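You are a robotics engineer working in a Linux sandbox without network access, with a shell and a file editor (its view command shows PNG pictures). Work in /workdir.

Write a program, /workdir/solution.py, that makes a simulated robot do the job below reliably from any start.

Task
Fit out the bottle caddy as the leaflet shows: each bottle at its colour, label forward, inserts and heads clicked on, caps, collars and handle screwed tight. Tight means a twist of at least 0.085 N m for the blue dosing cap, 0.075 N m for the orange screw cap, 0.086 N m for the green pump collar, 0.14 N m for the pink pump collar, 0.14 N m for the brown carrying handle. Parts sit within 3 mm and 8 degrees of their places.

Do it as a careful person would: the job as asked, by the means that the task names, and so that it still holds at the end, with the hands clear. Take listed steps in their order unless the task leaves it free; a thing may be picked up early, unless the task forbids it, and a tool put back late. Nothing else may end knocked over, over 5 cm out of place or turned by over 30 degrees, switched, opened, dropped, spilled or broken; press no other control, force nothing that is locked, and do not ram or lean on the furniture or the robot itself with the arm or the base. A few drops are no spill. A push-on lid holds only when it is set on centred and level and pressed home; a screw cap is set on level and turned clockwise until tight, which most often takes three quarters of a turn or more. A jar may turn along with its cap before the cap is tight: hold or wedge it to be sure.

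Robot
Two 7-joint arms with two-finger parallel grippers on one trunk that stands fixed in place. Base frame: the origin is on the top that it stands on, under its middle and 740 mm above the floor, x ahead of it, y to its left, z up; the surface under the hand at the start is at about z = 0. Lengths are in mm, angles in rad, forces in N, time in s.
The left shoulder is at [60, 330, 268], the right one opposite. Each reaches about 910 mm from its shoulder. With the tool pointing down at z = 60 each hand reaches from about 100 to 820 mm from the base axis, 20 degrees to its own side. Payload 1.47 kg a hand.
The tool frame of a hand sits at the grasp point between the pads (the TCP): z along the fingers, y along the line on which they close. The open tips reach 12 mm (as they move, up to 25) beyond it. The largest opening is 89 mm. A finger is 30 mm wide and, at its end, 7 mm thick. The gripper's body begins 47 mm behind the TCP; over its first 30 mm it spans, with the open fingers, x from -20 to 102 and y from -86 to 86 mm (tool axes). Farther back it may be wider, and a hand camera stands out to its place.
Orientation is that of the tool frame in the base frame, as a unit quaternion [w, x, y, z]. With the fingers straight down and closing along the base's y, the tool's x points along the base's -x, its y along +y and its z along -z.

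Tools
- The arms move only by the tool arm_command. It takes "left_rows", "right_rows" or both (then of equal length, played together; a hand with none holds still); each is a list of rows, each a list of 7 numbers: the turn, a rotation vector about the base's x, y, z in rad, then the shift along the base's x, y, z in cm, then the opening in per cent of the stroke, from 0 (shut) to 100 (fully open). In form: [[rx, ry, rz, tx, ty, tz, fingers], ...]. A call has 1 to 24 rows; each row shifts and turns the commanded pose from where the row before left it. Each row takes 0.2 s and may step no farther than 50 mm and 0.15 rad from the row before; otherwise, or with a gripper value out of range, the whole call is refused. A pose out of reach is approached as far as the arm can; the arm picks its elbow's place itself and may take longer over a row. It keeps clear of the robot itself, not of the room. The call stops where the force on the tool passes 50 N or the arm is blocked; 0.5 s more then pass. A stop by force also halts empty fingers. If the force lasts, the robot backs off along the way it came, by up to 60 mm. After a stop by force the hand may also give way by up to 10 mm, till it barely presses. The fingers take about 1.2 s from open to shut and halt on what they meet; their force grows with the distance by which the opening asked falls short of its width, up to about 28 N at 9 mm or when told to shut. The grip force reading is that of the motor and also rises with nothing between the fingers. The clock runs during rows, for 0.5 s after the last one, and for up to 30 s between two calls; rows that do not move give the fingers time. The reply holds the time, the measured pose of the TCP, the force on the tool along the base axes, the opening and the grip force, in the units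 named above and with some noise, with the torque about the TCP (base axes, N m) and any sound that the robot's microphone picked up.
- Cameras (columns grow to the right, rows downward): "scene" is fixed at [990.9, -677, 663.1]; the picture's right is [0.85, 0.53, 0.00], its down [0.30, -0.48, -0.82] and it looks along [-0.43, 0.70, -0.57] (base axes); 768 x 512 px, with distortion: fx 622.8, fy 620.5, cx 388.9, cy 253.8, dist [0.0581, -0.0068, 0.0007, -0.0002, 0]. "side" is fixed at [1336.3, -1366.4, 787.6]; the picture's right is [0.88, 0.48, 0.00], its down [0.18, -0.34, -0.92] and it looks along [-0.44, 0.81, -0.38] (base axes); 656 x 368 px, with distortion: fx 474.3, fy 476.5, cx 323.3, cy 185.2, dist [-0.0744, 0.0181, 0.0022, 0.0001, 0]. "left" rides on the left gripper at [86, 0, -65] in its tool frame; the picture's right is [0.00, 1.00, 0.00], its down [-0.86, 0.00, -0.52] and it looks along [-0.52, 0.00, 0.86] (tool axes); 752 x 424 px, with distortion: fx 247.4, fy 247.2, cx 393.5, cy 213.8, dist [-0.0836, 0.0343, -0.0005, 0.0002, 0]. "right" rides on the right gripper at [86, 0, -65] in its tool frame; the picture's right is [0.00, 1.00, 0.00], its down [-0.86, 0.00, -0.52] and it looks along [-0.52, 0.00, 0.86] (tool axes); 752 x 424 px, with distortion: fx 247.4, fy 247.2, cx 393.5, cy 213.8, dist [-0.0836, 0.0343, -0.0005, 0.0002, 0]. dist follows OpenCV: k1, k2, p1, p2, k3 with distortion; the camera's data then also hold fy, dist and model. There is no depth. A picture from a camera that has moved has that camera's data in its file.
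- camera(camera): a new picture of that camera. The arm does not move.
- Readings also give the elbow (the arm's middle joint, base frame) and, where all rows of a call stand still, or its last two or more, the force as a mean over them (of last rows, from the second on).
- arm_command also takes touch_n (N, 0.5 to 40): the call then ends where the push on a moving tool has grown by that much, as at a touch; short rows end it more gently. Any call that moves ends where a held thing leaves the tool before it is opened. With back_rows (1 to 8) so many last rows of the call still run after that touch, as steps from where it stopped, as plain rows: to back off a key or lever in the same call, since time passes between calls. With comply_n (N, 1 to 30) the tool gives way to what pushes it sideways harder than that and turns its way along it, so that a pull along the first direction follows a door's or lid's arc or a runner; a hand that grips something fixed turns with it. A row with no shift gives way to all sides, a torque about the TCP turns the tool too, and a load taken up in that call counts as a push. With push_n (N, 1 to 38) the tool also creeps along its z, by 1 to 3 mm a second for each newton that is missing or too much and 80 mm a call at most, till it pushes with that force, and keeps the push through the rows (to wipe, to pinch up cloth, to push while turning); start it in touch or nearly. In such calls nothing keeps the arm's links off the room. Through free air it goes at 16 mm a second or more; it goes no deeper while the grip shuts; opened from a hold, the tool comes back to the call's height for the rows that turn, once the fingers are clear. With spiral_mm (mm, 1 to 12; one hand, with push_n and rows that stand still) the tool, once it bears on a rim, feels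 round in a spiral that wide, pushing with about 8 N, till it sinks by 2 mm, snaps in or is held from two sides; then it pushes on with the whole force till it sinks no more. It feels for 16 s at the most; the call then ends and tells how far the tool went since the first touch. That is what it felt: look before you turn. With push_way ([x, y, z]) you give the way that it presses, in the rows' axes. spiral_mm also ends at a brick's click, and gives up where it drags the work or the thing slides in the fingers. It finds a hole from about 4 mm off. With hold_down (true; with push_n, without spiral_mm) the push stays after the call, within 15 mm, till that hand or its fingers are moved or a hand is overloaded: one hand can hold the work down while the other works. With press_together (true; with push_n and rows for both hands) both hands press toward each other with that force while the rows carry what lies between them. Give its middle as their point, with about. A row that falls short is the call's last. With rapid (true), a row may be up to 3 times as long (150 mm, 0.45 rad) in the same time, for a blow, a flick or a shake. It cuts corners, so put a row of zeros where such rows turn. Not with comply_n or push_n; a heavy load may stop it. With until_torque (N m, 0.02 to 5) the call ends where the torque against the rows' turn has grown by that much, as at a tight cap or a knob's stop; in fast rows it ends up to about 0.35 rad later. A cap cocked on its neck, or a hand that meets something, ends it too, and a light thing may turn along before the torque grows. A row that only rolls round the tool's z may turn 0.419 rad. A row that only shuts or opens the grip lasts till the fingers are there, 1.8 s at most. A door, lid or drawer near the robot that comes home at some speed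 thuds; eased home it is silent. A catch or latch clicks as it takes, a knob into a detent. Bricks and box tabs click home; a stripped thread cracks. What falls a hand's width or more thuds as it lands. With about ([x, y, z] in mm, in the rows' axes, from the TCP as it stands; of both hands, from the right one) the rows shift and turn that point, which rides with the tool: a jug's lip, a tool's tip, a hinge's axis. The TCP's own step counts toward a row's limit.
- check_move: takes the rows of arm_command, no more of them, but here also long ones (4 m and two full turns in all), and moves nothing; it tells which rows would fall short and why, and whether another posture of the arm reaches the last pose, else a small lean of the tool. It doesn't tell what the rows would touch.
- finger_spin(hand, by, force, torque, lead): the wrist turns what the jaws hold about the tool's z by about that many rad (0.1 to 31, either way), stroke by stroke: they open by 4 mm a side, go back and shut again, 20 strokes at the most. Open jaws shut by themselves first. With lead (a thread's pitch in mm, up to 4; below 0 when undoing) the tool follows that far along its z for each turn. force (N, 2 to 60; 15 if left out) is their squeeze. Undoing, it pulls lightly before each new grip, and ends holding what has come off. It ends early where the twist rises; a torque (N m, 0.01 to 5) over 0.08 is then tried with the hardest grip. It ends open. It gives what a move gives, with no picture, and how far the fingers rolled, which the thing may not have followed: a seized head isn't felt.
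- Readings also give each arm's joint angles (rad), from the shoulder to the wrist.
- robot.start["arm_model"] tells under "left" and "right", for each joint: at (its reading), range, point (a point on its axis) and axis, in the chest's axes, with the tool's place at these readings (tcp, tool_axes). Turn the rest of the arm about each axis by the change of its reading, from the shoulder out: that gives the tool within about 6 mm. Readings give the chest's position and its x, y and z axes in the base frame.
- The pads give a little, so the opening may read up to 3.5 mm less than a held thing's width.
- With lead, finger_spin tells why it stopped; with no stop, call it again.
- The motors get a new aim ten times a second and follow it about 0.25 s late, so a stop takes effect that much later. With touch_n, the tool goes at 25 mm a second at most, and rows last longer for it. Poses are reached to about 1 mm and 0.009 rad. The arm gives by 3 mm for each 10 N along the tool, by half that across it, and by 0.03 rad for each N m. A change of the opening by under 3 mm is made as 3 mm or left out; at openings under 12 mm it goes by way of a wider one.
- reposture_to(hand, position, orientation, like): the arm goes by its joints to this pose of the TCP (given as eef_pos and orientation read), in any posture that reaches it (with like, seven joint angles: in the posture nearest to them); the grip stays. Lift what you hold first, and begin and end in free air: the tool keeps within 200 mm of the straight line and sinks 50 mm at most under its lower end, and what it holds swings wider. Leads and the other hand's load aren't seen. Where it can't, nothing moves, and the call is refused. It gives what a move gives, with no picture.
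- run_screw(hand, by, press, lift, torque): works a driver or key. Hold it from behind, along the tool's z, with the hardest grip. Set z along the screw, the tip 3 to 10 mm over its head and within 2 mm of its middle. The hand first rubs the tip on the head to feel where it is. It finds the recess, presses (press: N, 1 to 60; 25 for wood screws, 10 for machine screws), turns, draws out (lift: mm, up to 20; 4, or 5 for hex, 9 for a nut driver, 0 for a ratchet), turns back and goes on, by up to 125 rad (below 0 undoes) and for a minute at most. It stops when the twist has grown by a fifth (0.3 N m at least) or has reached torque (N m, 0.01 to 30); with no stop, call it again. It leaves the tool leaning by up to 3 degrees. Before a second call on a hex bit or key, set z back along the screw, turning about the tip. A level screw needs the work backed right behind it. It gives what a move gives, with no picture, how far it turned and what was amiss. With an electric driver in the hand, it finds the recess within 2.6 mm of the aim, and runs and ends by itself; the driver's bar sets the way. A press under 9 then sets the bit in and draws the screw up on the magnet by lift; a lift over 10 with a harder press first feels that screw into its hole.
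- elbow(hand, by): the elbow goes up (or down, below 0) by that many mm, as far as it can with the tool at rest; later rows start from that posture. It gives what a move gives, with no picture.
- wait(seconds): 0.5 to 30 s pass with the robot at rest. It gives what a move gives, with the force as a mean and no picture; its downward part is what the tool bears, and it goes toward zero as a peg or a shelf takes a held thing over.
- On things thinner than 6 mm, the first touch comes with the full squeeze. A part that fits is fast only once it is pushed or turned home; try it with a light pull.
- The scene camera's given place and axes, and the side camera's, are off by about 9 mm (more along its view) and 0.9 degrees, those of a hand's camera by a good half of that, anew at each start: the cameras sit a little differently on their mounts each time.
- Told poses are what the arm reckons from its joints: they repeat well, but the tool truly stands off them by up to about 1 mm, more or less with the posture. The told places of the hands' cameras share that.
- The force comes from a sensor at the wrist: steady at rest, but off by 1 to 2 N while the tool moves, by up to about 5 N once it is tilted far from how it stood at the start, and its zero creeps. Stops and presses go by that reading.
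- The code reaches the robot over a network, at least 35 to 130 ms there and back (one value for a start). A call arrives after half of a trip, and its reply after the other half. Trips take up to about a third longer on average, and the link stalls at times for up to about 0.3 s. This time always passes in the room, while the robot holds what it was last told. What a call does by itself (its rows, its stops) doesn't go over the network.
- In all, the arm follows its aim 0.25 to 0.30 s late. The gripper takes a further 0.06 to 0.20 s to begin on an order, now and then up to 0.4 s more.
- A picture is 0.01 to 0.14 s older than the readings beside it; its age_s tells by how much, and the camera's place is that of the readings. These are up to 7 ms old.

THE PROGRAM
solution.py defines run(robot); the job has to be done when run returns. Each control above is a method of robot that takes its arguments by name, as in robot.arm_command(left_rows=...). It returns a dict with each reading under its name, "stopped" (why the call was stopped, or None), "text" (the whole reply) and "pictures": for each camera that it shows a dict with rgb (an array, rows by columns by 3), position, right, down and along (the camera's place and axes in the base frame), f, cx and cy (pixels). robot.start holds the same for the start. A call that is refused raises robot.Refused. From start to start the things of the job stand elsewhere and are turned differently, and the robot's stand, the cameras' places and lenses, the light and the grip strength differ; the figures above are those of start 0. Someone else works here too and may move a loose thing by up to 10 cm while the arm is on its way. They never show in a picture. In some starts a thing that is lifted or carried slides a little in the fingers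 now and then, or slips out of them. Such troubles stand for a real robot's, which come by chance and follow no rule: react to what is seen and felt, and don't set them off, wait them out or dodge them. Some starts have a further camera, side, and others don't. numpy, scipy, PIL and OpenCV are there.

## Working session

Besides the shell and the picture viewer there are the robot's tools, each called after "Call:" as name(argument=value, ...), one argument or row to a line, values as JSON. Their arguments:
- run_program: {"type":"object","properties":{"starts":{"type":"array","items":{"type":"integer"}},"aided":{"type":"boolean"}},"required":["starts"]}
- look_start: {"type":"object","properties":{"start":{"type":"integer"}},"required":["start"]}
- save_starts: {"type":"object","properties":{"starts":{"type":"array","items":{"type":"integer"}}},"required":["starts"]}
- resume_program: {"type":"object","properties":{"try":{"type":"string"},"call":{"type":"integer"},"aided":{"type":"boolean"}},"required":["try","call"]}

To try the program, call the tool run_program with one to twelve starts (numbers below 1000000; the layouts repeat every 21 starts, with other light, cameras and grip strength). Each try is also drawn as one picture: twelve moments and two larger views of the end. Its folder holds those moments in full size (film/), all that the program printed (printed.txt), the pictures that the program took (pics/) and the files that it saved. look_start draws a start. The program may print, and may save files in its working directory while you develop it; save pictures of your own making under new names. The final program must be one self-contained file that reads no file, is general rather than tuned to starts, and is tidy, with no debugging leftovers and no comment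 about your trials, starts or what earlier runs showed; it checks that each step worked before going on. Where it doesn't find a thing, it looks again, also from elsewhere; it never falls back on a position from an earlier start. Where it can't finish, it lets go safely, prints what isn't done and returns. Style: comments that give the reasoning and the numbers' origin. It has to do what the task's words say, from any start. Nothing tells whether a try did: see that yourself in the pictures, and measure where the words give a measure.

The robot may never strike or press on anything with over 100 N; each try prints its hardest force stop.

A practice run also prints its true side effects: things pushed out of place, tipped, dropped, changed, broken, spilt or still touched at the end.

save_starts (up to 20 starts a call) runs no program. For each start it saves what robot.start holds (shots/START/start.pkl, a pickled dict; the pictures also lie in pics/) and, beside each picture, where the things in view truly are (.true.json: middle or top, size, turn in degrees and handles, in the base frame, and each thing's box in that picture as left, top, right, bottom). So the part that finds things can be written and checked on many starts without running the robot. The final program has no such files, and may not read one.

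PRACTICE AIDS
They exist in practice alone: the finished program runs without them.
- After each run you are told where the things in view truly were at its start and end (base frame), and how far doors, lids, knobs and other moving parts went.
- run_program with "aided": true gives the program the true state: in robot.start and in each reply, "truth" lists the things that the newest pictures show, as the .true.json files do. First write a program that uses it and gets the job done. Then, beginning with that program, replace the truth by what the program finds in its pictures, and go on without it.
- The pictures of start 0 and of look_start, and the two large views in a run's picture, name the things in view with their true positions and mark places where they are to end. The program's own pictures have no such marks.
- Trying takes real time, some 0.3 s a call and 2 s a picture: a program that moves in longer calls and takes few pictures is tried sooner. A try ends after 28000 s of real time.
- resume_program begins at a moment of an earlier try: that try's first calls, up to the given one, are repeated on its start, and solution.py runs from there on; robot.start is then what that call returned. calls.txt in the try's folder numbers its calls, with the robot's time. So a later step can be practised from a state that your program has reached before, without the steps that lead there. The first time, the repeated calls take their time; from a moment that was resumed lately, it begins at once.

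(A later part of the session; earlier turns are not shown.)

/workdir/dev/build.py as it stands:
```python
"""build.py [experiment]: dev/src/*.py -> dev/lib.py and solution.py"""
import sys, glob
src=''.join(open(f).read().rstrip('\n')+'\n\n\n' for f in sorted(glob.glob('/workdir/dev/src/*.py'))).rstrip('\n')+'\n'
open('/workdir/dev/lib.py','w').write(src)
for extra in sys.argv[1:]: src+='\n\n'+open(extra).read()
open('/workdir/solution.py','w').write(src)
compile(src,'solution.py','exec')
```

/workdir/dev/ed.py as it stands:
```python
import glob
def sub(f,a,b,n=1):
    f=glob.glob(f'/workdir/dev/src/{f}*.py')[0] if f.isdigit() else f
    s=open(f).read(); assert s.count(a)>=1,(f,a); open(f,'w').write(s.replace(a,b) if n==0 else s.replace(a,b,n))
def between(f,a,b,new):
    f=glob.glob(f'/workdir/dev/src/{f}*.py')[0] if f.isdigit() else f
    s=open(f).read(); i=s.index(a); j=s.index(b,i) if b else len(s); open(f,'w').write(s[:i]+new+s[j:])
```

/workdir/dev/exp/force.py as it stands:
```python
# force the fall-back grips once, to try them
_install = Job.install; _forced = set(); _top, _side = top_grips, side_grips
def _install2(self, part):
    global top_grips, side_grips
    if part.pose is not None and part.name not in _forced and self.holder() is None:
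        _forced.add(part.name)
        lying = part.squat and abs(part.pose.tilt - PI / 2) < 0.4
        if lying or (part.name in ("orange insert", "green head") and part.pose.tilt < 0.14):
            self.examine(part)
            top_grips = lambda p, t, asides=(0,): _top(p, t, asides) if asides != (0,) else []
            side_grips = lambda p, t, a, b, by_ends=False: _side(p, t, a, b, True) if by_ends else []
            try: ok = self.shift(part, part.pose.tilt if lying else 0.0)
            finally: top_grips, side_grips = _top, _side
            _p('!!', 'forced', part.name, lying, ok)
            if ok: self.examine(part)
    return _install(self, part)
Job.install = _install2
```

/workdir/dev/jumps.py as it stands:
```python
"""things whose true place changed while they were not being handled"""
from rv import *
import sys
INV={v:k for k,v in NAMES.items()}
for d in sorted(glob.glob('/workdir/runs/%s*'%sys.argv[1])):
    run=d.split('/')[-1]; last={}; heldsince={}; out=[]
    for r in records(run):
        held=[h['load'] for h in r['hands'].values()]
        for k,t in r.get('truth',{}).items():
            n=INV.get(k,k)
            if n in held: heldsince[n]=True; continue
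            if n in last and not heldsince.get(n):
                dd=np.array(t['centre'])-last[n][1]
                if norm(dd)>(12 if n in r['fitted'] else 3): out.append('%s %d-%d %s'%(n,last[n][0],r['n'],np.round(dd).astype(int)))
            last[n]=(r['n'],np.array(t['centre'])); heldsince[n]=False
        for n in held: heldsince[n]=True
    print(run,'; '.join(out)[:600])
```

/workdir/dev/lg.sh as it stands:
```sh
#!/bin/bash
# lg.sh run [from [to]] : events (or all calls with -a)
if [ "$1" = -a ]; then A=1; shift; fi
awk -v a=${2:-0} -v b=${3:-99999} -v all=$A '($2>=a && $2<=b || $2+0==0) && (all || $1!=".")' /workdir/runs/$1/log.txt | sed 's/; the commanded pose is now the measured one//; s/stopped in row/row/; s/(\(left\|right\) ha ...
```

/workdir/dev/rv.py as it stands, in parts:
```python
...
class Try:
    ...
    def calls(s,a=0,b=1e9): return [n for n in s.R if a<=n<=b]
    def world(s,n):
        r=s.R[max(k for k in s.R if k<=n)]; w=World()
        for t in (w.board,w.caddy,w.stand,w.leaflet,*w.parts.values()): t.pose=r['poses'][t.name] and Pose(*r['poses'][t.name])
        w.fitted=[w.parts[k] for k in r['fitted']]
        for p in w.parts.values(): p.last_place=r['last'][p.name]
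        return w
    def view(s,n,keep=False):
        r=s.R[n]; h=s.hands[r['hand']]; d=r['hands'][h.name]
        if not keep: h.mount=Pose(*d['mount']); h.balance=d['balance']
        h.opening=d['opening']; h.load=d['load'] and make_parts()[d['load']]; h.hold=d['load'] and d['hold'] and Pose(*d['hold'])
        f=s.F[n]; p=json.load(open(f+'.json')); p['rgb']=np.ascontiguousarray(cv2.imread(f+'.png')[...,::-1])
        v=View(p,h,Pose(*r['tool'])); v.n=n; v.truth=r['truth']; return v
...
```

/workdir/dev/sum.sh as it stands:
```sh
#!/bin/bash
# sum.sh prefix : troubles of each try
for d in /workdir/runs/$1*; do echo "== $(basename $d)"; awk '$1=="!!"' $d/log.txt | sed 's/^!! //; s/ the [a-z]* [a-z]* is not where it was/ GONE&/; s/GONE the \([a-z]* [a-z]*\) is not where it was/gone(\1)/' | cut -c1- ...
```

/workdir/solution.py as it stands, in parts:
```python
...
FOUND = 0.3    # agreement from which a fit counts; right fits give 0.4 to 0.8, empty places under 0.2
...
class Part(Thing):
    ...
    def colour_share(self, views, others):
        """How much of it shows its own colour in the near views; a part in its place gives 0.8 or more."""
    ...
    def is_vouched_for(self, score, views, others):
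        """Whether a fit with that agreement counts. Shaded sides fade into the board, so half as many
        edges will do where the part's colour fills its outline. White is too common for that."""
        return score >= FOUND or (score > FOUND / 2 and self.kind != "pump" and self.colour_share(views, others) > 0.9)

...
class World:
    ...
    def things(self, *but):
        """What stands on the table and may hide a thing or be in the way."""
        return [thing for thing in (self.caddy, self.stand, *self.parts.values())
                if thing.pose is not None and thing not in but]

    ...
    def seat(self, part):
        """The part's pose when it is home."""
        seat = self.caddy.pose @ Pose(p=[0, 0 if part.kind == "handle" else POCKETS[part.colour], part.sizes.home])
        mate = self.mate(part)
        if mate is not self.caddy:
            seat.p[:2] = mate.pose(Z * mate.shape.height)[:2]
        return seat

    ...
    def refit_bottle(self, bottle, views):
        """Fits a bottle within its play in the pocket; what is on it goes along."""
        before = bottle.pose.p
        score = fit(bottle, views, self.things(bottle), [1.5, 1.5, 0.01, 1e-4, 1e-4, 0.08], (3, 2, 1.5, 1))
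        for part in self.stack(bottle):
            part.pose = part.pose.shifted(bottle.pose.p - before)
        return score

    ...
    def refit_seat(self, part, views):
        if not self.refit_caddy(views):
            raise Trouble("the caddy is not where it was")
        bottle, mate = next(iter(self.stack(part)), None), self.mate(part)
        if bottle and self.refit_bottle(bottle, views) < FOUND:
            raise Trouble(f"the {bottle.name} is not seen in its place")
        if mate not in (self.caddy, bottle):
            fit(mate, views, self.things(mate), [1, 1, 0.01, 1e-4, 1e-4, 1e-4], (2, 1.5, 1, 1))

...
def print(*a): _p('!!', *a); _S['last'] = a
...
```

Call:
run_program(
  starts=[125,129,131,133,136,138,139,140,141,143],
  aided=true,
)

```text
start 125: the program ran to its end; ended at 2166 s after 1491 calls; force stops 0; side effects: none; picture: runs/040_start125/film.png
truly, at the start (base frame, mm): wooden bottle caddy middle [425.0, 30.0, 33.0], turned 90.0 degrees; blue bottle middle [276.0, -315.0, 22.0], turned 137.0 degrees; green bottle middle [468.0, -162.0, 58.0], turned -177.0 degrees; orange bottle middle [448.0, -280.0, 58.0], turned 160.0 degrees; pink bottle middle [384.0, -173.0, 58.0], turned -67.0 degrees; thin spray pump middle [400.0, 245.0, 71.0], turned 90.0 degrees; thick foam pump middle [447.0, 277.0, 22.0], turned 146.0 degrees; pale blue pour spout middle [658.0, 33.0, 15.0], turned 80.0 degrees; blue dosing cap middle [590.0, -221.0, 24.0], turned 161.0 degrees; pale orange dropper plug middle [544.0, -54.0, 17.0], turned -10.0 degrees; orange screw cap middle [590.0, -112.0, 22.0], turned 90.0 degrees; green pump collar middle [603.0, 272.0, 17.0], turned 130.0 degrees; green spray head middle [610.0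, 370.0, 17.0], turned -121.0 degrees; pink pump collar middle [532.0, 200.0, 17.0], turned -152.0 degrees; pink foam head middle [558.0, 368.0, 17.0], turned 89.0 degrees; brown carrying handle middle [605.0, 90.0, 18.0], turned 1.0 degrees
truly, at the end (base frame, mm): wooden bottle caddy middle [425.0, 30.0, 33.0], turned 90.0 degrees; blue bottle middle [425.0, -90.0, 66.0], turned 92.0 degrees; green bottle middle [424.0, -20.0, 66.0], turned 91.0 degrees; orange bottle middle [424.0, 80.0, 66.0], turned 90.0 degrees; pink bottle middle [425.0, 150.0, 66.0], turned 91.0 degrees; thin spray pump middle [424.0, -20.0, 83.0], turned 47.0 degrees; thick foam pump middle [426.0, 150.0, 83.0], turned 16.0 degrees; pale blue pour spout middle [425.0, -90.0, 119.0], turned 97.0 degrees; blue dosing cap middle [425.0, -90.0, 119.0], turned -177.0 degrees; pale orange dropper plug middle [424.0, 80.0, 117.0], turned 13.0 degrees; orange screw cap middle [424.0, 80.0, 117.0], turned 102.0 degrees; green pump collar middle [424.0, -20.0, 112.0], turned 121.0 degrees; green spray head middle [425.0, -20.0, 139.0], turned 91.0 degrees; pink pump collar middle [425.0, 150.0, 112.0], turned -173.0 degrees; pink foam head middle [432.0, 150.0, 140.0], turned 90.0 degrees; brown carrying handle middle [425.0, 30.0, 122.0], turned -163.0 degrees
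('The caddy is fitted out.',) cpu 178 356MB

start 129: the program ran to its end; ended at 2092 s after 1449 calls; force stops 0; side effects: none; picture: runs/040_start129/film.png
truly, at the start (base frame, mm): wooden bottle caddy middle [420.0, 21.0, 33.0], turned 90.0 degrees; blue bottle middle [268.0, -289.0, 22.0], turned -39.0 degrees; green bottle middle [526.0, -209.0, 58.0], turned 26.0 degrees; orange bottle middle [521.0, -303.0, 58.0], turned -95.0 degrees; pink bottle middle [400.0, -210.0, 58.0], turned 135.0 degrees; thin spray pump middle [396.0, 236.0, 71.0], turned 90.0 degrees; thick foam pump middle [392.0, 360.0, 21.0], turned 92.0 degrees; pale blue pour spout middle [651.0, -346.0, 15.0], turned 124.0 degrees; blue dosing cap middle [596.0, -227.0, 24.0], turned -5.0 degrees; pale orange dropper plug middle [529.0, -20.0, 17.0], turned -65.0 degrees; orange screw cap middle [584.0, -122.0, 22.0], turned 90.0 degrees; green pump collar middle [619.0, 230.0, 17.0], turned 127.0 degrees; green spray head middle [554.0, 303.0, 17.0], turned -99.0 degrees; pink pump collar middle [525.0, 229.0, 17.0], turned -59.0 degrees; pink foam head middle [532.0, 377.0, 17.0], turned -88.0 degrees; brown carrying handle middle [606.0, 75.0, 18.0], turned -119.0 degrees
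truly, at the end (base frame, mm): wooden bottle caddy middle [420.0, 21.0, 33.0], turned 89.0 degrees; blue bottle middle [419.0, -99.0, 66.0], turned 91.0 degrees; green bottle middle [420.0, -28.0, 66.0], turned 91.0 degrees; orange bottle middle [421.0, 71.0, 66.0], turned 90.0 degrees; pink bottle middle [422.0, 141.0, 66.0], turned 90.0 degrees; thin spray pump middle [420.0, -29.0, 83.0], turned 29.0 degrees; thick foam pump middle [421.0, 141.0, 83.0], turned -94.0 degrees; pale blue pour spout middle [419.0, -99.0, 119.0], turned -131.0 degrees; blue dosing cap middle [419.0, -99.0, 119.0], turned 29.0 degrees; pale orange dropper plug middle [421.0, 71.0, 117.0], turned -63.0 degrees; orange screw cap middle [421.0, 71.0, 117.0], turned 112.0 degrees; green pump collar middle [420.0, -28.0, 112.0], turned 150.0 degrees; green spray head middle [421.0, -29.0, 139.0], turned 91.0 degrees; pink pump collar middle [422.0, 141.0, 112.0], turned -80.0 degrees; pink foam head middle [427.0, 141.0, 140.0], turned 90.0 degrees; brown carrying handle middle [420.0, 21.0, 122.0], turned -134.0 degrees
('The caddy is fitted out.',) cpu 176 318MB

start 131: the program ran to its end; ended at 1843 s after 1301 calls; force stops 0; side effects: none; picture: runs/040_start131/film.png
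truly, at the start (base frame, mm): wooden bottle caddy middle [425.0, -70.0, 33.0], turned 90.0 degrees; blue bottle middle [382.0, -395.0, 58.0], turned -59.0 degrees; green bottle middle [559.0, -273.0, 58.0], turned 6.0 degrees; orange bottle middle [484.0, -360.0, 58.0], turned 138.0 degrees; pink bottle middle [378.0, -304.0, 58.0], turned -148.0 degrees; thin spray pump middle [400.0, 145.0, 71.0], turned 90.0 degrees; thick foam pump middle [575.0, 312.0, 20.0], turned -26.0 degrees; pale blue pour spout middle [635.0, -314.0, 19.0], turned 113.0 degrees; blue dosing cap middle [578.0, -444.0, 24.0], turned -100.0 degrees; pale orange dropper plug middle [515.0, -169.0, 17.0], turned 129.0 degrees; orange screw cap middle [590.0, -212.0, 22.0], turned 90.0 degrees; green pump collar middle [657.0, 78.0, 15.0], turned 171.0 degrees; green spray head middle [612.0, 241.0, 17.0], turned -103.0 degrees; pink pump collar middle [512.0, 103.0, 17.0], turned -161.0 degrees; pink foam head middle [477.0, 215.0, 17.0], turned 105.0 degrees; brown carrying handle middle [612.0, 7.0, 22.0], turned -14.0 degrees
truly, at the end (base frame, mm): wooden bottle caddy middle [424.0, -70.0, 33.0], turned 90.0 degrees; blue bottle middle [423.0, -190.0, 66.0], turned 91.0 degrees; green bottle middle [424.0, -120.0, 66.0], turned 90.0 degrees; orange bottle middle [424.0, -20.0, 66.0], turned 90.0 degrees; pink bottle middle [424.0, 50.0, 66.0], turned 90.0 degrees; thin spray pump middle [423.0, -120.0, 84.0], turned 60.0 degrees; thick foam pump middle [424.0, 50.0, 83.0], turned -14.0 degrees; pale blue pour spout middle [423.0, -190.0, 119.0], turned 130.0 degrees; blue dosing cap middle [423.0, -190.0, 119.0], turned -63.0 degrees; orange screw cap middle [424.0, -20.0,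 117.0], turned 129.0 degrees; green pump collar middle [424.0, -120.0, 112.0], turned -123.0 degrees; green spray head middle [425.0, -120.0, 139.0], turned 91.0 degrees; pink pump collar middle [424.0, 50.0, 112.0], turned -171.0 degrees; pink foam head middle [430.0, 50.0, 140.0], turned 89.0 degrees; brown carrying handle middle [424.0, -70.0, 122.0], turned -156.0 degrees; teal t-shirt middle [289.0, -643.0, 32.0], its own corners (two of the hem, then the upper outer ends) [[285.0, -564.0, 1.0], [293.0, -636.0, 1.0], [191.0, -692.0, 1.0], [366.0, -588.0, 1.0]], the middle of its top edge [266.0, -727.0, 5.0], 20% lying open
('The caddy is fitted out.',) cpu 141 305MB

start 133: the program ran to its end; ended at 2088 s after 1395 calls; force stops 0; side effects: none; picture: runs/040_start133/film.png
truly, at the start (base frame, mm): wooden bottle caddy middle [425.0, -70.0, 33.0], turned 90.0 degrees; blue bottle middle [363.0, -363.0, 58.0], turned -2.0 degrees; green bottle middle [500.0, -285.0, 58.0], turned 90.0 degrees; orange bottle middle [456.0, -435.0, 58.0], turned -62.0 degrees; pink bottle middle [410.0, -288.0, 58.0], turned -2.0 degrees; thin spray pump middle [400.0, 145.0, 71.0], turned 90.0 degrees; thick foam pump middle [617.0, 288.0, 21.0], turned -83.0 degrees; pale blue pour spout middle [661.0, -422.0, 14.0], turned 33.0 degrees; blue dosing cap middle [599.0, -386.0, 24.0], turned -75.0 degrees; pale orange dropper plug middle [493.0, -15.0, 17.0], turned 159.0 degrees; orange screw cap middle [539.0, -218.0, 22.0], turned -98.0 degrees; green pump collar middle [604.0, 104.0, 17.0], turned 99.0 degrees; green spray head middle [570.0, 347.0, 7.0], turned -96.0 degrees; pink pump collar middle [512.0, 104.0, 17.0], turned 54.0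 degrees; pink foam head middle [527.0, 182.0, 17.0], turned 102.0 degrees; brown carrying handle middle [638.0, 12.0, 19.0], turned 82.0 degrees
truly, at the end (base frame, mm): wooden bottle caddy middle [426.0, -70.0, 33.0], turned 90.0 degrees; blue bottle middle [425.0, -190.0, 66.0], turned 91.0 degrees; green bottle middle [425.0, -120.0, 66.0], turned 90.0 degrees; orange bottle middle [425.0, -19.0, 66.0], turned 90.0 degrees; pink bottle middle [426.0, 50.0, 66.0], turned 90.0 degrees; thin spray pump middle [425.0, -120.0, 84.0], turned 63.0 degrees; thick foam pump middle [426.0, 50.0, 83.0], turned -2.0 degrees; pale blue pour spout middle [425.0, -190.0, 119.0], turned -47.0 degrees; blue dosing cap middle [425.0, -190.0, 119.0], turned -39.0 degrees; pale orange dropper plug middle [425.0, -19.0, 117.0], turned 144.0 degrees; orange screw cap middle [425.0, -19.0, 117.0], turned -68.0 degrees; green pump collar middle [425.0, -120.0, 112.0], turned 133.0 degrees; green spray head middle [426.0, -120.0, 139.0], turned 92.0 degrees; pink pump collar middle [426.0, 50.0, 112.0], turned 41.0 degrees; pink foam head middle [432.0, 50.0, 139.0], turned 89.0 degrees; brown carrying handle middle [426.0, -70.0, 122.0], turned 141.0 degrees
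('The caddy is fitted out.',) cpu 148 331MB

start 136: the program ran to its end; ended at 2010 s after 1423 calls; force stops 0; side effects: none; picture: runs/040_start136/film.png
truly, at the start (base frame, mm): wooden bottle caddy middle [423.0, -71.0, 33.0], turned 91.0 degrees; blue bottle middle [252.0, -343.0, 22.0], turned -93.0 degrees; green bottle middle [470.0, -289.0, 58.0], turned 151.0 degrees; orange bottle middle [518.0, -375.0, 58.0], turned 74.0 degrees; pink bottle middle [368.0, -273.0, 58.0], turned -22.0 degrees; thin spray pump middle [395.0, 143.0, 71.0], turned 91.0 degrees; thick foam pump middle [460.0, 398.0, 13.0], turned -126.0 degrees; pale blue pour spout middle [656.0, -73.0, 15.0], turned 110.0 degrees; blue dosing cap middle [602.0, -311.0, 24.0], turned -155.0 degrees; pale orange dropper plug middle [536.0, -201.0, 17.0], turned 145.0 degrees; orange screw cap middle [568.0, -101.0, 22.0], turned -170.0 degrees; green pump collar middle [559.0, 151.0, 17.0], turned 85.0 degrees; green spray head middle [640.0, 281.0, 17.0], turned 76.0 degrees; pink pump collar middle [534.0, 84.0, 17.0], turned 159.0 degrees; pink foam head middle [476.0, 255.0, 17.0], turned -136.0 degrees; brown carrying handle middle [602.0, 5.0, 20.0], turned 55.0 degrees
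truly, at the end (base frame, mm): wooden bottle caddy middle [423.0, -71.0, 33.0], turned 91.0 degrees; blue bottle middle [425.0, -192.0, 66.0], turned 93.0 degrees; green bottle middle [423.0, -121.0, 66.0], turned 92.0 degrees; orange bottle middle [423.0, -21.0, 66.0], turned 92.0 degrees; pink bottle middle [421.0, 49.0, 66.0], turned 91.0 degrees; thin spray pump middle [423.0, -121.0, 83.0], turned 66.0 degrees; thick foam pump middle [421.0, 49.0, 83.0], turned -14.0 degrees; pale blue pour spout middle [425.0, -192.0, 119.0], turned -158.0 degrees; blue dosing cap middle [425.0, -192.0, 119.0], turned -136.0 degrees; pale orange dropper plug middle [423.0, -21.0, 117.0], turned 169.0 degrees; orange screw cap middle [423.0, -21.0, 117.0], turned -133.0 degrees; green pump collar middle [423.0, -121.0, 112.0], turned 91.0 degrees; green spray head middle [424.0, -121.0, 140.0], turned 91.0 degrees; pink pump collar middle [421.0, 49.0, 112.0], turned 129.0 degrees; pink foam head middle [427.0, 49.0, 139.0], turned 90.0 degrees; brown carrying handle middle [423.0, -71.0, 122.0], turned 143.0 degrees
('The caddy is fitted out.',) cpu 155 297MB

start 138: the program ran to its end; ended at 2038 s after 1438 calls; force stops 0; side effects: none; picture: runs/040_start138/film.png
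truly, at the start (base frame, mm): wooden bottle caddy middle [421.0, -63.0, 33.0], turned 92.0 degrees; blue bottle middle [490.0, -437.0, 58.0], turned 135.0 degrees; green bottle middle [502.0, -276.0, 58.0], turned 92.0 degrees; orange bottle middle [504.0, -361.0, 58.0], turned 92.0 degrees; pink bottle middle [402.0, -262.0, 58.0], turned 60.0 degrees; thin spray pump middle [390.0, 151.0, 71.0], turned 92.0 degrees; thick foam pump middle [472.0, 225.0, 20.0], turned 87.0 degrees; pale blue pour spout middle [660.0, 4.0, 15.0], turned -105.0 degrees; blue dosing cap middle [594.0, -345.0, 24.0], turned 92.0 degrees; pale orange dropper plug middle [516.0, -35.0, 17.0], turned 11.0 degrees; orange screw cap middle [537.0, -138.0, 22.0], turned -154.0 degrees; green pump collar middle [554.0, 138.0, 17.0], turned 155.0 degrees; green spray head middle [635.0, 283.0, 17.0], turned 54.0 degrees; pink pump collar middle [495.0, 154.0, 17.0], turned 92.0 degrees; pink foam head middle [466.0, 348.0, 12.0], turned -175.0 degrees; brown carrying handle middle [522.0, 15.0, 22.0], turned -156.0 degrees
truly, at the end (base frame, mm): wooden bottle caddy middle [421.0, -63.0, 33.0], turned 92.0 degrees; blue bottle middle [424.0, -183.0, 66.0], turned 93.0 degrees; green bottle middle [422.0, -113.0, 66.0], turned 94.0 degrees; orange bottle middle [419.0, -13.0, 66.0], turned 92.0 degrees; pink bottle middle [417.0, 58.0, 66.0], turned 92.0 degrees; thin spray pump middle [422.0, -113.0, 84.0], turned 65.0 degrees; thick foam pump middle [417.0, 57.0, 83.0], turned -32.0 degrees; pale blue pour spout middle [424.0, -183.0, 119.0], turned 8.0 degrees; blue dosing cap middle [424.0, -183.0, 119.0], turned 123.0 degrees; pale orange dropper plug middle [419.0, -13.0, 117.0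], turned 35.0 degrees; orange screw cap middle [419.0, -13.0, 117.0], turned -134.0 degrees; green pump collar middle [422.0, -113.0, 112.0], turned -180.0 degrees; green spray head middle [423.0, -113.0, 139.0], turned 95.0 degrees; pink pump collar middle [417.0, 58.0, 112.0], turned 67.0 degrees; pink foam head middle [423.0, 57.0, 140.0], turned 92.0 degrees; brown carrying handle middle [421.0, -63.0, 122.0], turned 145.0 degrees
('The caddy is fitted out.',) cpu 159 305MB

start 139: the program ran to its end; ended at 2308 s after 1548 calls; force stops 0; side effects: none; picture: runs/040_start139/film.png
truly, at the start (base frame, mm): wooden bottle caddy middle [425.0, 30.0, 33.0], turned 90.0 degrees; blue bottle middle [405.0, -315.0, 58.0], turned 105.0 degrees; green bottle middle [467.0, -175.0, 58.0], turned -65.0 degrees; orange bottle middle [555.0, -419.0, 22.0], turned -149.0 degrees; pink bottle middle [384.0, -186.0, 58.0], turned -41.0 degrees; thin spray pump middle [400.0, 245.0, 71.0], turned 90.0 degrees; thick foam pump middle [628.0, 387.0, 22.0], turned 116.0 degrees; pale blue pour spout middle [662.0, -58.0, 14.0], turned -44.0 degrees; blue dosing cap middle [600.0, -272.0, 24.0], turned 78.0 degrees; pale orange dropper plug middle [546.0, 66.0, 17.0], turned 83.0 degrees; orange screw cap middle [575.0, -120.0, 22.0], turned -112.0 degrees; green pump collar middle [571.0, 225.0, 17.0], turned 23.0 degrees; green spray head middle [549.0, 390.0, 17.0], turned -107.0 degrees; pink pump collar middle [464.0, 268.0, 17.0], turned 5.0 degrees; pink foam head middle [528.0, 296.0, 17.0], turned -111.0 degrees; brown carrying handle middle [616.0, 105.0, 18.0], turned -76.0 degrees
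truly, at the end (base frame, mm): wooden bottle caddy middle [425.0, 30.0, 33.0], turned 89.0 degrees; blue bottle middle [423.0, -90.0, 66.0], turned 90.0 degrees; green bottle middle [424.0, -20.0, 66.0], turned 90.0 degrees; orange bottle middle [426.0, 80.0, 66.0], turned 90.0 degrees; pink bottle middle [426.0, 150.0, 66.0], turned 89.0 degrees; thin spray pump middle [423.0, -20.0, 84.0], turned 28.0 degrees; thick foam pump middle [426.0, 150.0, 83.0], turned 116.0 degrees; pale blue pour spout middle [423.0, -90.0, 119.0], turned 73.0 degrees; blue dosing cap middle [423.0, -90.0, 119.0], turned 102.0 degrees; pale orange dropper plug middle [426.0, 80.0, 117.0], turned 130.0 degrees; orange screw cap middle [426.0, 80.0, 117.0], turned -81.0 degrees; green pump collar middle [424.0, -20.0, 112.0], turned 39.0 degrees; green spray head middle [425.0, -20.0, 139.0], turned 91.0 degrees; pink pump collar middle [426.0, 150.0, 112.0], turned -23.0 degrees; pink foam head middle [432.0, 150.0, 139.0], turned 89.0 degrees; brown carrying handle middle [425.0, 30.0, 122.0], turned -159.0 degrees
('The caddy is fitted out.',) cpu 172 346MB

start 140: the program ran to its end; ended at 2217 s after 1471 calls; force stops 0; side effects: none; picture: runs/040_start140/film.png
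truly, at the start (base frame, mm): wooden bottle caddy middle [425.0, -70.0, 33.0], turned 90.0 degrees; blue bottle middle [340.0, -408.0, 58.0], turned -81.0 degrees; green bottle middle [510.0, -266.0, 58.0], turned 148.0 degrees; orange bottle middle [476.0, -370.0, 58.0], turned -42.0 degrees; pink bottle middle [400.0, -285.0, 58.0], turned 90.0 degrees; thin spray pump middle [400.0, 145.0, 71.0], turned 90.0 degrees; thick foam pump middle [498.0, 244.0, 20.0], turned 6.0 degrees; pale blue pour spout middle [659.0, -195.0, 15.0], turned -100.0 degrees; blue dosing cap middle [590.0, -357.0, 24.0], turned 90.0 degrees; pale orange dropper plug middle [535.0, -152.0, 17.0], turned -114.0 degrees; orange screw cap middle [590.0, -212.0, 22.0], turned 90.0 degrees; green pump collar middle [658.0, 159.0, 14.0], turned -69.0 degrees; green spray head middle [611.0, 235.0, 17.0], turned 178.0 degrees; pink pump collar middle [479.0, 131.0, 17.0], turned 51.0 degrees; pink foam head middle [505.0, 323.0, 17.0], turned 5.0 degrees; brown carrying handle middle [529.0, 2.0, 22.0], turned 126.0 degrees
truly, at the end (base frame, mm): wooden bottle caddy middle [426.0, -70.0, 33.0], turned 90.0 degrees; blue bottle middle [425.0, -190.0, 66.0], turned 91.0 degrees; green bottle middle [426.0, -120.0, 66.0], turned 90.0 degrees; orange bottle middle [426.0, -20.0, 66.0], turned 91.0 degrees; pink bottle middle [427.0, 50.0, 66.0], turned 90.0 degrees; thin spray pump middle [425.0, -120.0, 84.0], turned 80.0 degrees; thick foam pump middle [427.0, 50.0, 83.0], turned -11.0 degrees; pale blue pour spout middle [425.0, -190.0, 119.0], turned -16.0 degrees; blue dosing cap middle [425.0, -190.0, 119.0], turned 107.0 degrees; orange screw cap middle [426.0, -20.0, 117.0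], turned 121.0 degrees; green pump collar middle [426.0, -120.0, 112.0], turned 9.0 degrees; green spray head middle [427.0, -120.0, 139.0], turned 90.0 degrees; pink pump collar middle [427.0, 50.0, 112.0], turned -2.0 degrees; pink foam head middle [433.0, 50.0, 140.0], turned 90.0 degrees; brown carrying handle middle [426.0, -70.0, 122.0], turned -34.0 degrees; teal t-shirt middle [289.0, -643.0, 32.0], its own corners (two of the hem, then the upper outer ends) [[285.0, -564.0, 1.0], [293.0, -636.0, 1.0], [191.0, -692.0, 1.0], [366.0, -588.0, 1.0]], the middle of its top edge [266.0, -727.0, 5.0], 20% lying open
('The caddy is fitted out.',) cpu 158 302MB

start 141: the program ran to its end; ended at 2098 s after 1445 calls; force stops 0; side effects: none; picture: runs/040_start141/film.png
truly, at the start (base frame, mm): wooden bottle caddy middle [438.0, 13.0, 33.0], turned 79.0 degrees; blue bottle middle [332.0, -414.0, 22.0], turned -25.0 degrees; green bottle middle [500.0, -185.0, 58.0], turned 90.0 degrees; orange bottle middle [458.0, -340.0, 58.0], turned -1.0 degrees; pink bottle middle [400.0, -185.0, 58.0], turned 90.0 degrees; thin spray pump middle [400.0, 245.0, 71.0], turned 90.0 degrees; thick foam pump middle [430.0, 316.0, 26.0], turned -46.0 degrees; pale blue pour spout middle [658.0, -1.0, 15.0], turned 110.0 degrees; blue dosing cap middle [609.0, -313.0, 24.0], turned -19.0 degrees; pale orange dropper plug middle [564.0, 72.0, 17.0], turned 90.0 degrees; orange screw cap middle [551.0, -112.0, 22.0], turned 12.0 degrees; green pump collar middle [637.0, 250.0, 17.0], turned 167.0 degrees; green spray head middle [537.0, 341.0, 17.0], turned 85.0 degrees; pink pump collar middle [511.0, 262.0, 17.0], turned -110.0 degrees; pink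 foam head middle [485.0, 327.0, 17.0], turned 8.0 degrees; brown carrying handle middle [639.0, 93.0, 19.0], turned 5.0 degrees
truly, at the end (base frame, mm): wooden bottle caddy middle [439.0, 14.0, 33.0], turned 79.0 degrees; blue bottle middle [417.0, -104.0, 66.0], turned 80.0 degrees; green bottle middle [430.0, -34.0, 66.0], turned 80.0 degrees; orange bottle middle [449.0, 64.0, 66.0], turned 80.0 degrees; pink bottle middle [461.0, 133.0, 66.0], turned 79.0 degrees; thin spray pump middle [429.0, -34.0, 83.0], turned 73.0 degrees; thick foam pump middle [461.0, 133.0, 83.0], turned 83.0 degrees; pale blue pour spout middle [417.0, -104.0, 119.0], turned -114.0 degrees; blue dosing cap middle [417.0, -104.0, 119.0], turned 18.0 degrees; pale orange dropper plug middle [449.0, 64.0, 117.0], turned 72.0 degrees; orange screw cap middle [449.0, 64.0, 117.0], turned 34.0 degrees; green pump collar middle [430.0, -34.0, 112.0], turned 170.0 degrees; green spray head middle [431.0, -34.0, 139.0], turned 79.0 degrees; pink pump collar middle [461.0, 133.0, 112.0], turned -134.0 degrees; pink foam head middle [467.0, 132.0, 140.0], turned 80.0 degrees; brown carrying handle middle [439.0, 14.0, 122.0], turned 89.0 degrees
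('The caddy is fitted out.',) cpu 166 313MB

start 143: the program ran to its end; ended at 2115 s after 1474 calls; force stops 0; side effects: none; picture: runs/040_start143/film.png
truly, at the start (base frame, mm): wooden bottle caddy middle [425.0, 30.0, 33.0], turned 90.0 degrees; blue bottle middle [415.0, -415.0, 22.0], turned -26.0 degrees; green bottle middle [509.0, -160.0, 58.0], turned 4.0 degrees; orange bottle middle [479.0, -271.0, 58.0], turned 148.0 degrees; pink bottle middle [412.0, -167.0, 58.0], turned 0.0 degrees; thin spray pump middle [400.0, 245.0, 71.0], turned 90.0 degrees; thick foam pump middle [633.0, 374.0, 21.0], turned -106.0 degrees; pale blue pour spout middle [661.0, -291.0, 14.0], turned 152.0 degrees; blue dosing cap middle [554.0, -264.0, 24.0], turned -152.0 degrees; pale orange dropper plug middle [500.0, -24.0, 17.0], turned -134.0 degrees; orange screw cap middle [579.0, -23.0, 22.0], turned 137.0 degrees; green pump collar middle [623.0, 237.0, 17.0], turned 150.0 degrees; green spray head middle [595.0, 446.0, 7.0], turned 177.0 degrees; pink pump collar middle [538.0, 263.0, 17.0], turned -60.0 degrees; pink foam head middle [487.0, 352.0, 17.0], turned -62.0 degrees; brown carrying handle middle [631.0, 116.0, 18.0], turned -34.0 degrees
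truly, at the end (base frame, mm): wooden bottle caddy middle [424.0, 30.0, 33.0], turned 89.0 degrees; blue bottle middle [423.0, -90.0, 66.0], turned 89.0 degrees; green bottle middle [424.0, -19.0, 66.0], turned 90.0 degrees; orange bottle middle [424.0, 81.0, 66.0], turned 90.0 degrees; pink bottle middle [425.0, 151.0, 66.0], turned 89.0 degrees; thin spray pump middle [424.0, -20.0, 83.0], turned 29.0 degrees; thick foam pump middle [425.0, 151.0, 83.0], turned -75.0 degrees; pale blue pour spout middle [423.0, -90.0, 119.0], turned -102.0 degrees; blue dosing cap middle [423.0, -90.0, 119.0], turned -130.0 degrees; pale orange dropper plug middle [424.0, 81.0, 117.0], turned -75.0 degrees; orange screw cap middle [424.0, 81.0, 117.0], turned 161.0 degrees; green pump collar middle [424.0, -19.0, 112.0], turned 138.0 degrees; green spray head middle [425.0, -19.0, 139.0], turned 89.0 degrees; pink pump collar middle [425.0, 151.0, 112.0], turned -97.0 degrees; pink foam head middle [431.0, 151.0, 139.0], turned 89.0 degrees; brown carrying handle middle [424.0, 30.0, 122.0], turned 80.0 degrees
('The caddy is fitted out.',) cpu 160 299MB
```

```bash
cd /workdir; bash dev/sum.sh 040 | cut -c1-150; python dev/jumps.py 040 2>&1 | tail -30 | cut -c1-200
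```

```text
== 040_start125
445 633s forced orange insert False True
707 974s orange cap: gone(orange cap)
1165 1651s forced green head False True
1491 2166s The caddy is fitted out.
== 040_start129
437 631s forced orange insert False True
756 1060s green pump: gone(pink pump)
1148 1618s forced green head False True
1449 2092s The caddy is fitted out.
== 040_start131
418 554s forced orange insert False True
1049 1432s forced green head False True
1301 1843s The caddy is fitted out.
== 040_start133
508 713s forced orange insert False True
1096 1592s forced green head True True
1395 2088s The caddy is fitted out.
== 040_start136
442 608s forced orange insert False True
1168 1601s forced green head False True
1422 2010s The caddy is fitted out.
== 040_start138
356 497s forced orange insert False True
472 637s forced blue insert True True
1050 1464s forced green head False True
1152 1582s forced pink head True False
1438 2038s The caddy is fitted out.
== 040_start139
536 773s forced orange insert False True
609 859s orange insert: the orange bottle is not seen in its place
1220 1776s forced green head False True
1548 2308s The caddy is fitted out.
== 040_start140
394 579s forced orange insert False True
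1176 1721s forced green head False True
1471 2217s The caddy is fitted out.
== 040_start141
396 562s forced orange insert False True
534 734s blue insert: gone(blue insert)
1191 1683s forced green head False True
1442 2098s The caddy is fitted out.
== 040_start143
436 616s blue insert: gone(blue insert)
547 750s forced orange insert False True
1145 1606s forced green head True True
1474 2115s The caddy is fitted out.
040_start125 pink pump 91-94 [ 4 -2  0]; orange cap 701-704 [ 7 88  0]; green head 1251-1272 [ 0  0 -4]
040_start129 pink pump 90-93 [-2 16  0]
040_start131 
040_start133 orange cap 226-230 [2 5 0]
040_start136 
040_start138 
040_start139 green head 1304-1327 [ 0  0 -4]
040_start140 
040_start141 blue insert 528-531 [-13  91   0]
040_start143 blue insert 428-431 [ 65 -18   0]; green head 1273-1295 [ 0  0 -4]
```

```bash
cd /workdir; bash dev/lg.sh 040_start139 560 680 | grep -E "refit_bottle|^!!|^>" | cut -c1-130 | head -24; echo; bash dev/lg.sh -a 040_start129 84 96 | cut -c1-130 | head -20; grep -h refit_bottle runs/0{35,39,40}*/log.txt | awk '{print $5, $7}' | sort -k2 -n | head -12
```

```text
> 567 812s place left
< 574 820s refit_bottle orange bottle 0.53 [425.1 79.8 14.5] t0.0 y-1.9 err[0.2 -1.2 -1.4] t0/0 y88/90
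< 579 824s refit_bottle orange bottle 0.49 [424.9 79.8 14.5] t0.0 y-1.3 err[0.0 -1.2 -1.4] t0/0 y89/90
> 584 835s press left
< 609 859s refit_bottle orange bottle 0.27 [424.8 79.8 14.5] t0.0 y-1.5 err[-1.1 -0.2 -1.4] t0/0 y89/90
!! 609 859s orange insert: the orange bottle is not seen in its place
> 609 859s recover orange insert
> 609 859s review
> 621 876s pick orange insert
> 639 898s press left
< 671 930s refit_bottle orange bottle 0.35 [425.4 79.2 14.5] t0.0 y-2.3 err[-0.5 -0.8 -1.4] t0/0 y88/88
> 672 935s pick blue cap

. 84 153s r arm 1 [525.6 -208.8 148.4] F [0.3 0.3 0.4] Tz0.000 o58.0 j1 0.56 j7 -0.23 
. 85 153s camera right
< 85 153s refit green bottle 0.59 nv2 [525.2 -209.4 5.5] t0.0 y-64.0 err[-0.7 -0.5 -2.4] t0/0 y26/26
. 86 154s r arm 1 [525.6 -208.8 148.3] F [0.2 0.2 0.4] Tz0.000 o58.0 j1 0.56 j7 -0.24 
. 87 156s r arm 3 {'touch_n': 6} [525.3 -209.5 106.6] F [0.1 0.1 0.4] Tz0.000 o58.0 j1 0.62 j7 -0.28 
. 88 158s r arm 2 {'touch_n': 6} [525.8 -209.1 81.3] F [0.2 0.0 0.5] Tz0.010 o58.0 j1 0.61 j7 -0.30 
. 89 159s r arm 1 [525.7 -209.1 81.1] F [0.2 -0.1 0.4] Tz0.000 o58.0 j1 0.61 j7 -0.30 
. 90 159s camera right
< 90 159s refit green bottle 0.54 nv3 [525.1 -209.4 6.1] t0.0 y-64.2 err[-0.8 -0.6 -1.8] t0/0 y26/26
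. 91 161s r arm 1 [525.7 -208.9 81.3] F [0.3 -0.1 0.7] Tz0.010 o43.9 j1 0.61 j7 -0.30 
. 92 161s r arm 1 [525.7 -208.9 81.3] F [0.4 0.0 0.8] Tz0.010 o43.9 j1 0.61 j7 -0.30 
. 93 161s camera right
< 93 161s follow_load right 0.37>0.51 d[-0.1 0.1 -0.9] r[0.6 -0.8 1.0] err[-0.5 -0.9 -1.9] t0/0 y26/26
> 93 161s place right
. 94 163s r arm 2 [525.6 -209.5 103.4] F [0.2 0.3 0.0] Tz-0.010 o43.9 j1 0.61 j7 -0.28 
. 95 165s r arm 9 [419.0 -99.0 139.0] F [0.2 0.2 0.0] Tz0.000 o43.9 j1 0.74 j7 -0.98 
. 96 166s r arm 1 [419.5 -99.3 138.9] F [0.6 0.3 -0.1] Tz0.000 o43.9 j1 0.74 j7 -0.98 
orange 0.27
pink 0.31
orange 0.34
orange 0.35
pink 0.37
orange 0.38
orange 0.39
orange 0.39
green 0.40
pink 0.40
orange 0.41
orange 0.41
```

```bash
cd /workdir/dev; python - <<'E'
from ed import *
sub('40','''        if bottle and self.refit_bottle(bottle, views) < FOUND:
''','''        if bottle and not bottle.is_vouched_for(self.refit_bottle(bottle, views), views, self.things(bottle)):
''')
E
python build.py; python - <<'E'
from rv import *
T=Try('040_start139'); ns=T.calls(595,609); print(ns)
views=[T.view(n) for n in ns[-3:]]; w=T.world(609); b=w.parts['orange bottle']
for v in views: v.load=None
s=w.refit_bottle(b,views); print('there',s,b.colour_share(views,w.things(b)),b.is_vouched_for(s,views,w.things(b)))
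# an empty pocket must not pass: pictures from before the bottles were in
n0=[n for n in T.calls(0,400) if 'orange bottle' not in T.R[n]['fitted'] and T.R[n]['hands'][T.R[n]['hand']]['load'] not in (None,'orange bottle')]
for k in range(0,len(n0)-2,3):
    views=[T.view(n) for n in n0[k:k+3]]; w0=T.world(n0[k]); q=w0.parts['orange bottle']; q.pose=w0.seat(q)
    s=w0.refit_bottle(q,views); print('empty',n0[k:k+3],round(s,2),round(q.colour_share(views,w0.things(q)),2),q.is_vouched_for(s,views,w0.things(q)))
E
awk 'length>120' ../solution.py; python /tmp/unused.py; grep -c -i -E "hook|pickle|open\(|_S\[" ../solution.py; wc -l ../solution.py
```

```text
[603, 606, 609]
there 0.27685565791438693 0.9365677369989321 True
empty [94, 98, 101] 0.06 0.85 False
empty [106, 152, 156] 0.06 0.85 False
empty [159, 164, 213] 0.05 0.82 False
empty [217, 220, 225] 0.09 0.86 False
def run 2290
0
2297 ../solution.py
```

```bash
cd /workdir/dev; python mock.py 15 7 | cut -c1-200; grep -n -i -E "#.*(layout|trial|run [0-9]|start [0-9]|earlier|debug|todo)|print\(" ../solution.py; python -m pyflakes ../solution.py 2>&1 | head -3; cp ../solution.py plain_041.py; md5sum ../solution.py
```

```text
15 t1615 cpu44 22 270 1272 j1 0.23 j7 2.73 {('pink head', 'pink pump'): np.float64(2.5), ('pink head', 'stand'): np.float64(2.0)} blue bottle t90 r tool55>35 w45 room20; blue insert t35 r tool0>11 w30
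7 t1533 cpu32 24 250 1193 j1 0.21 j7 2.74  blue insert t25 r tool15>28 w30 room20; pink pump t83 l tool27>56 w34 room20; green head t92 l tool35>33 w19 room20; brown handle t84 r tool55>29 w16 room20
2266:                print(f"{part.name}: {trouble}")
2285:                print(trouble)
2287:        print(f"Not done: {', '.join(undone)}." if undone else "The caddy is fitted out.")
2295:        print(f"Giving up: {trouble}.")
python3.13: No module named pyflakes
5c510433891a873bc0bb9f2261b8cc25  ../solution.py
```

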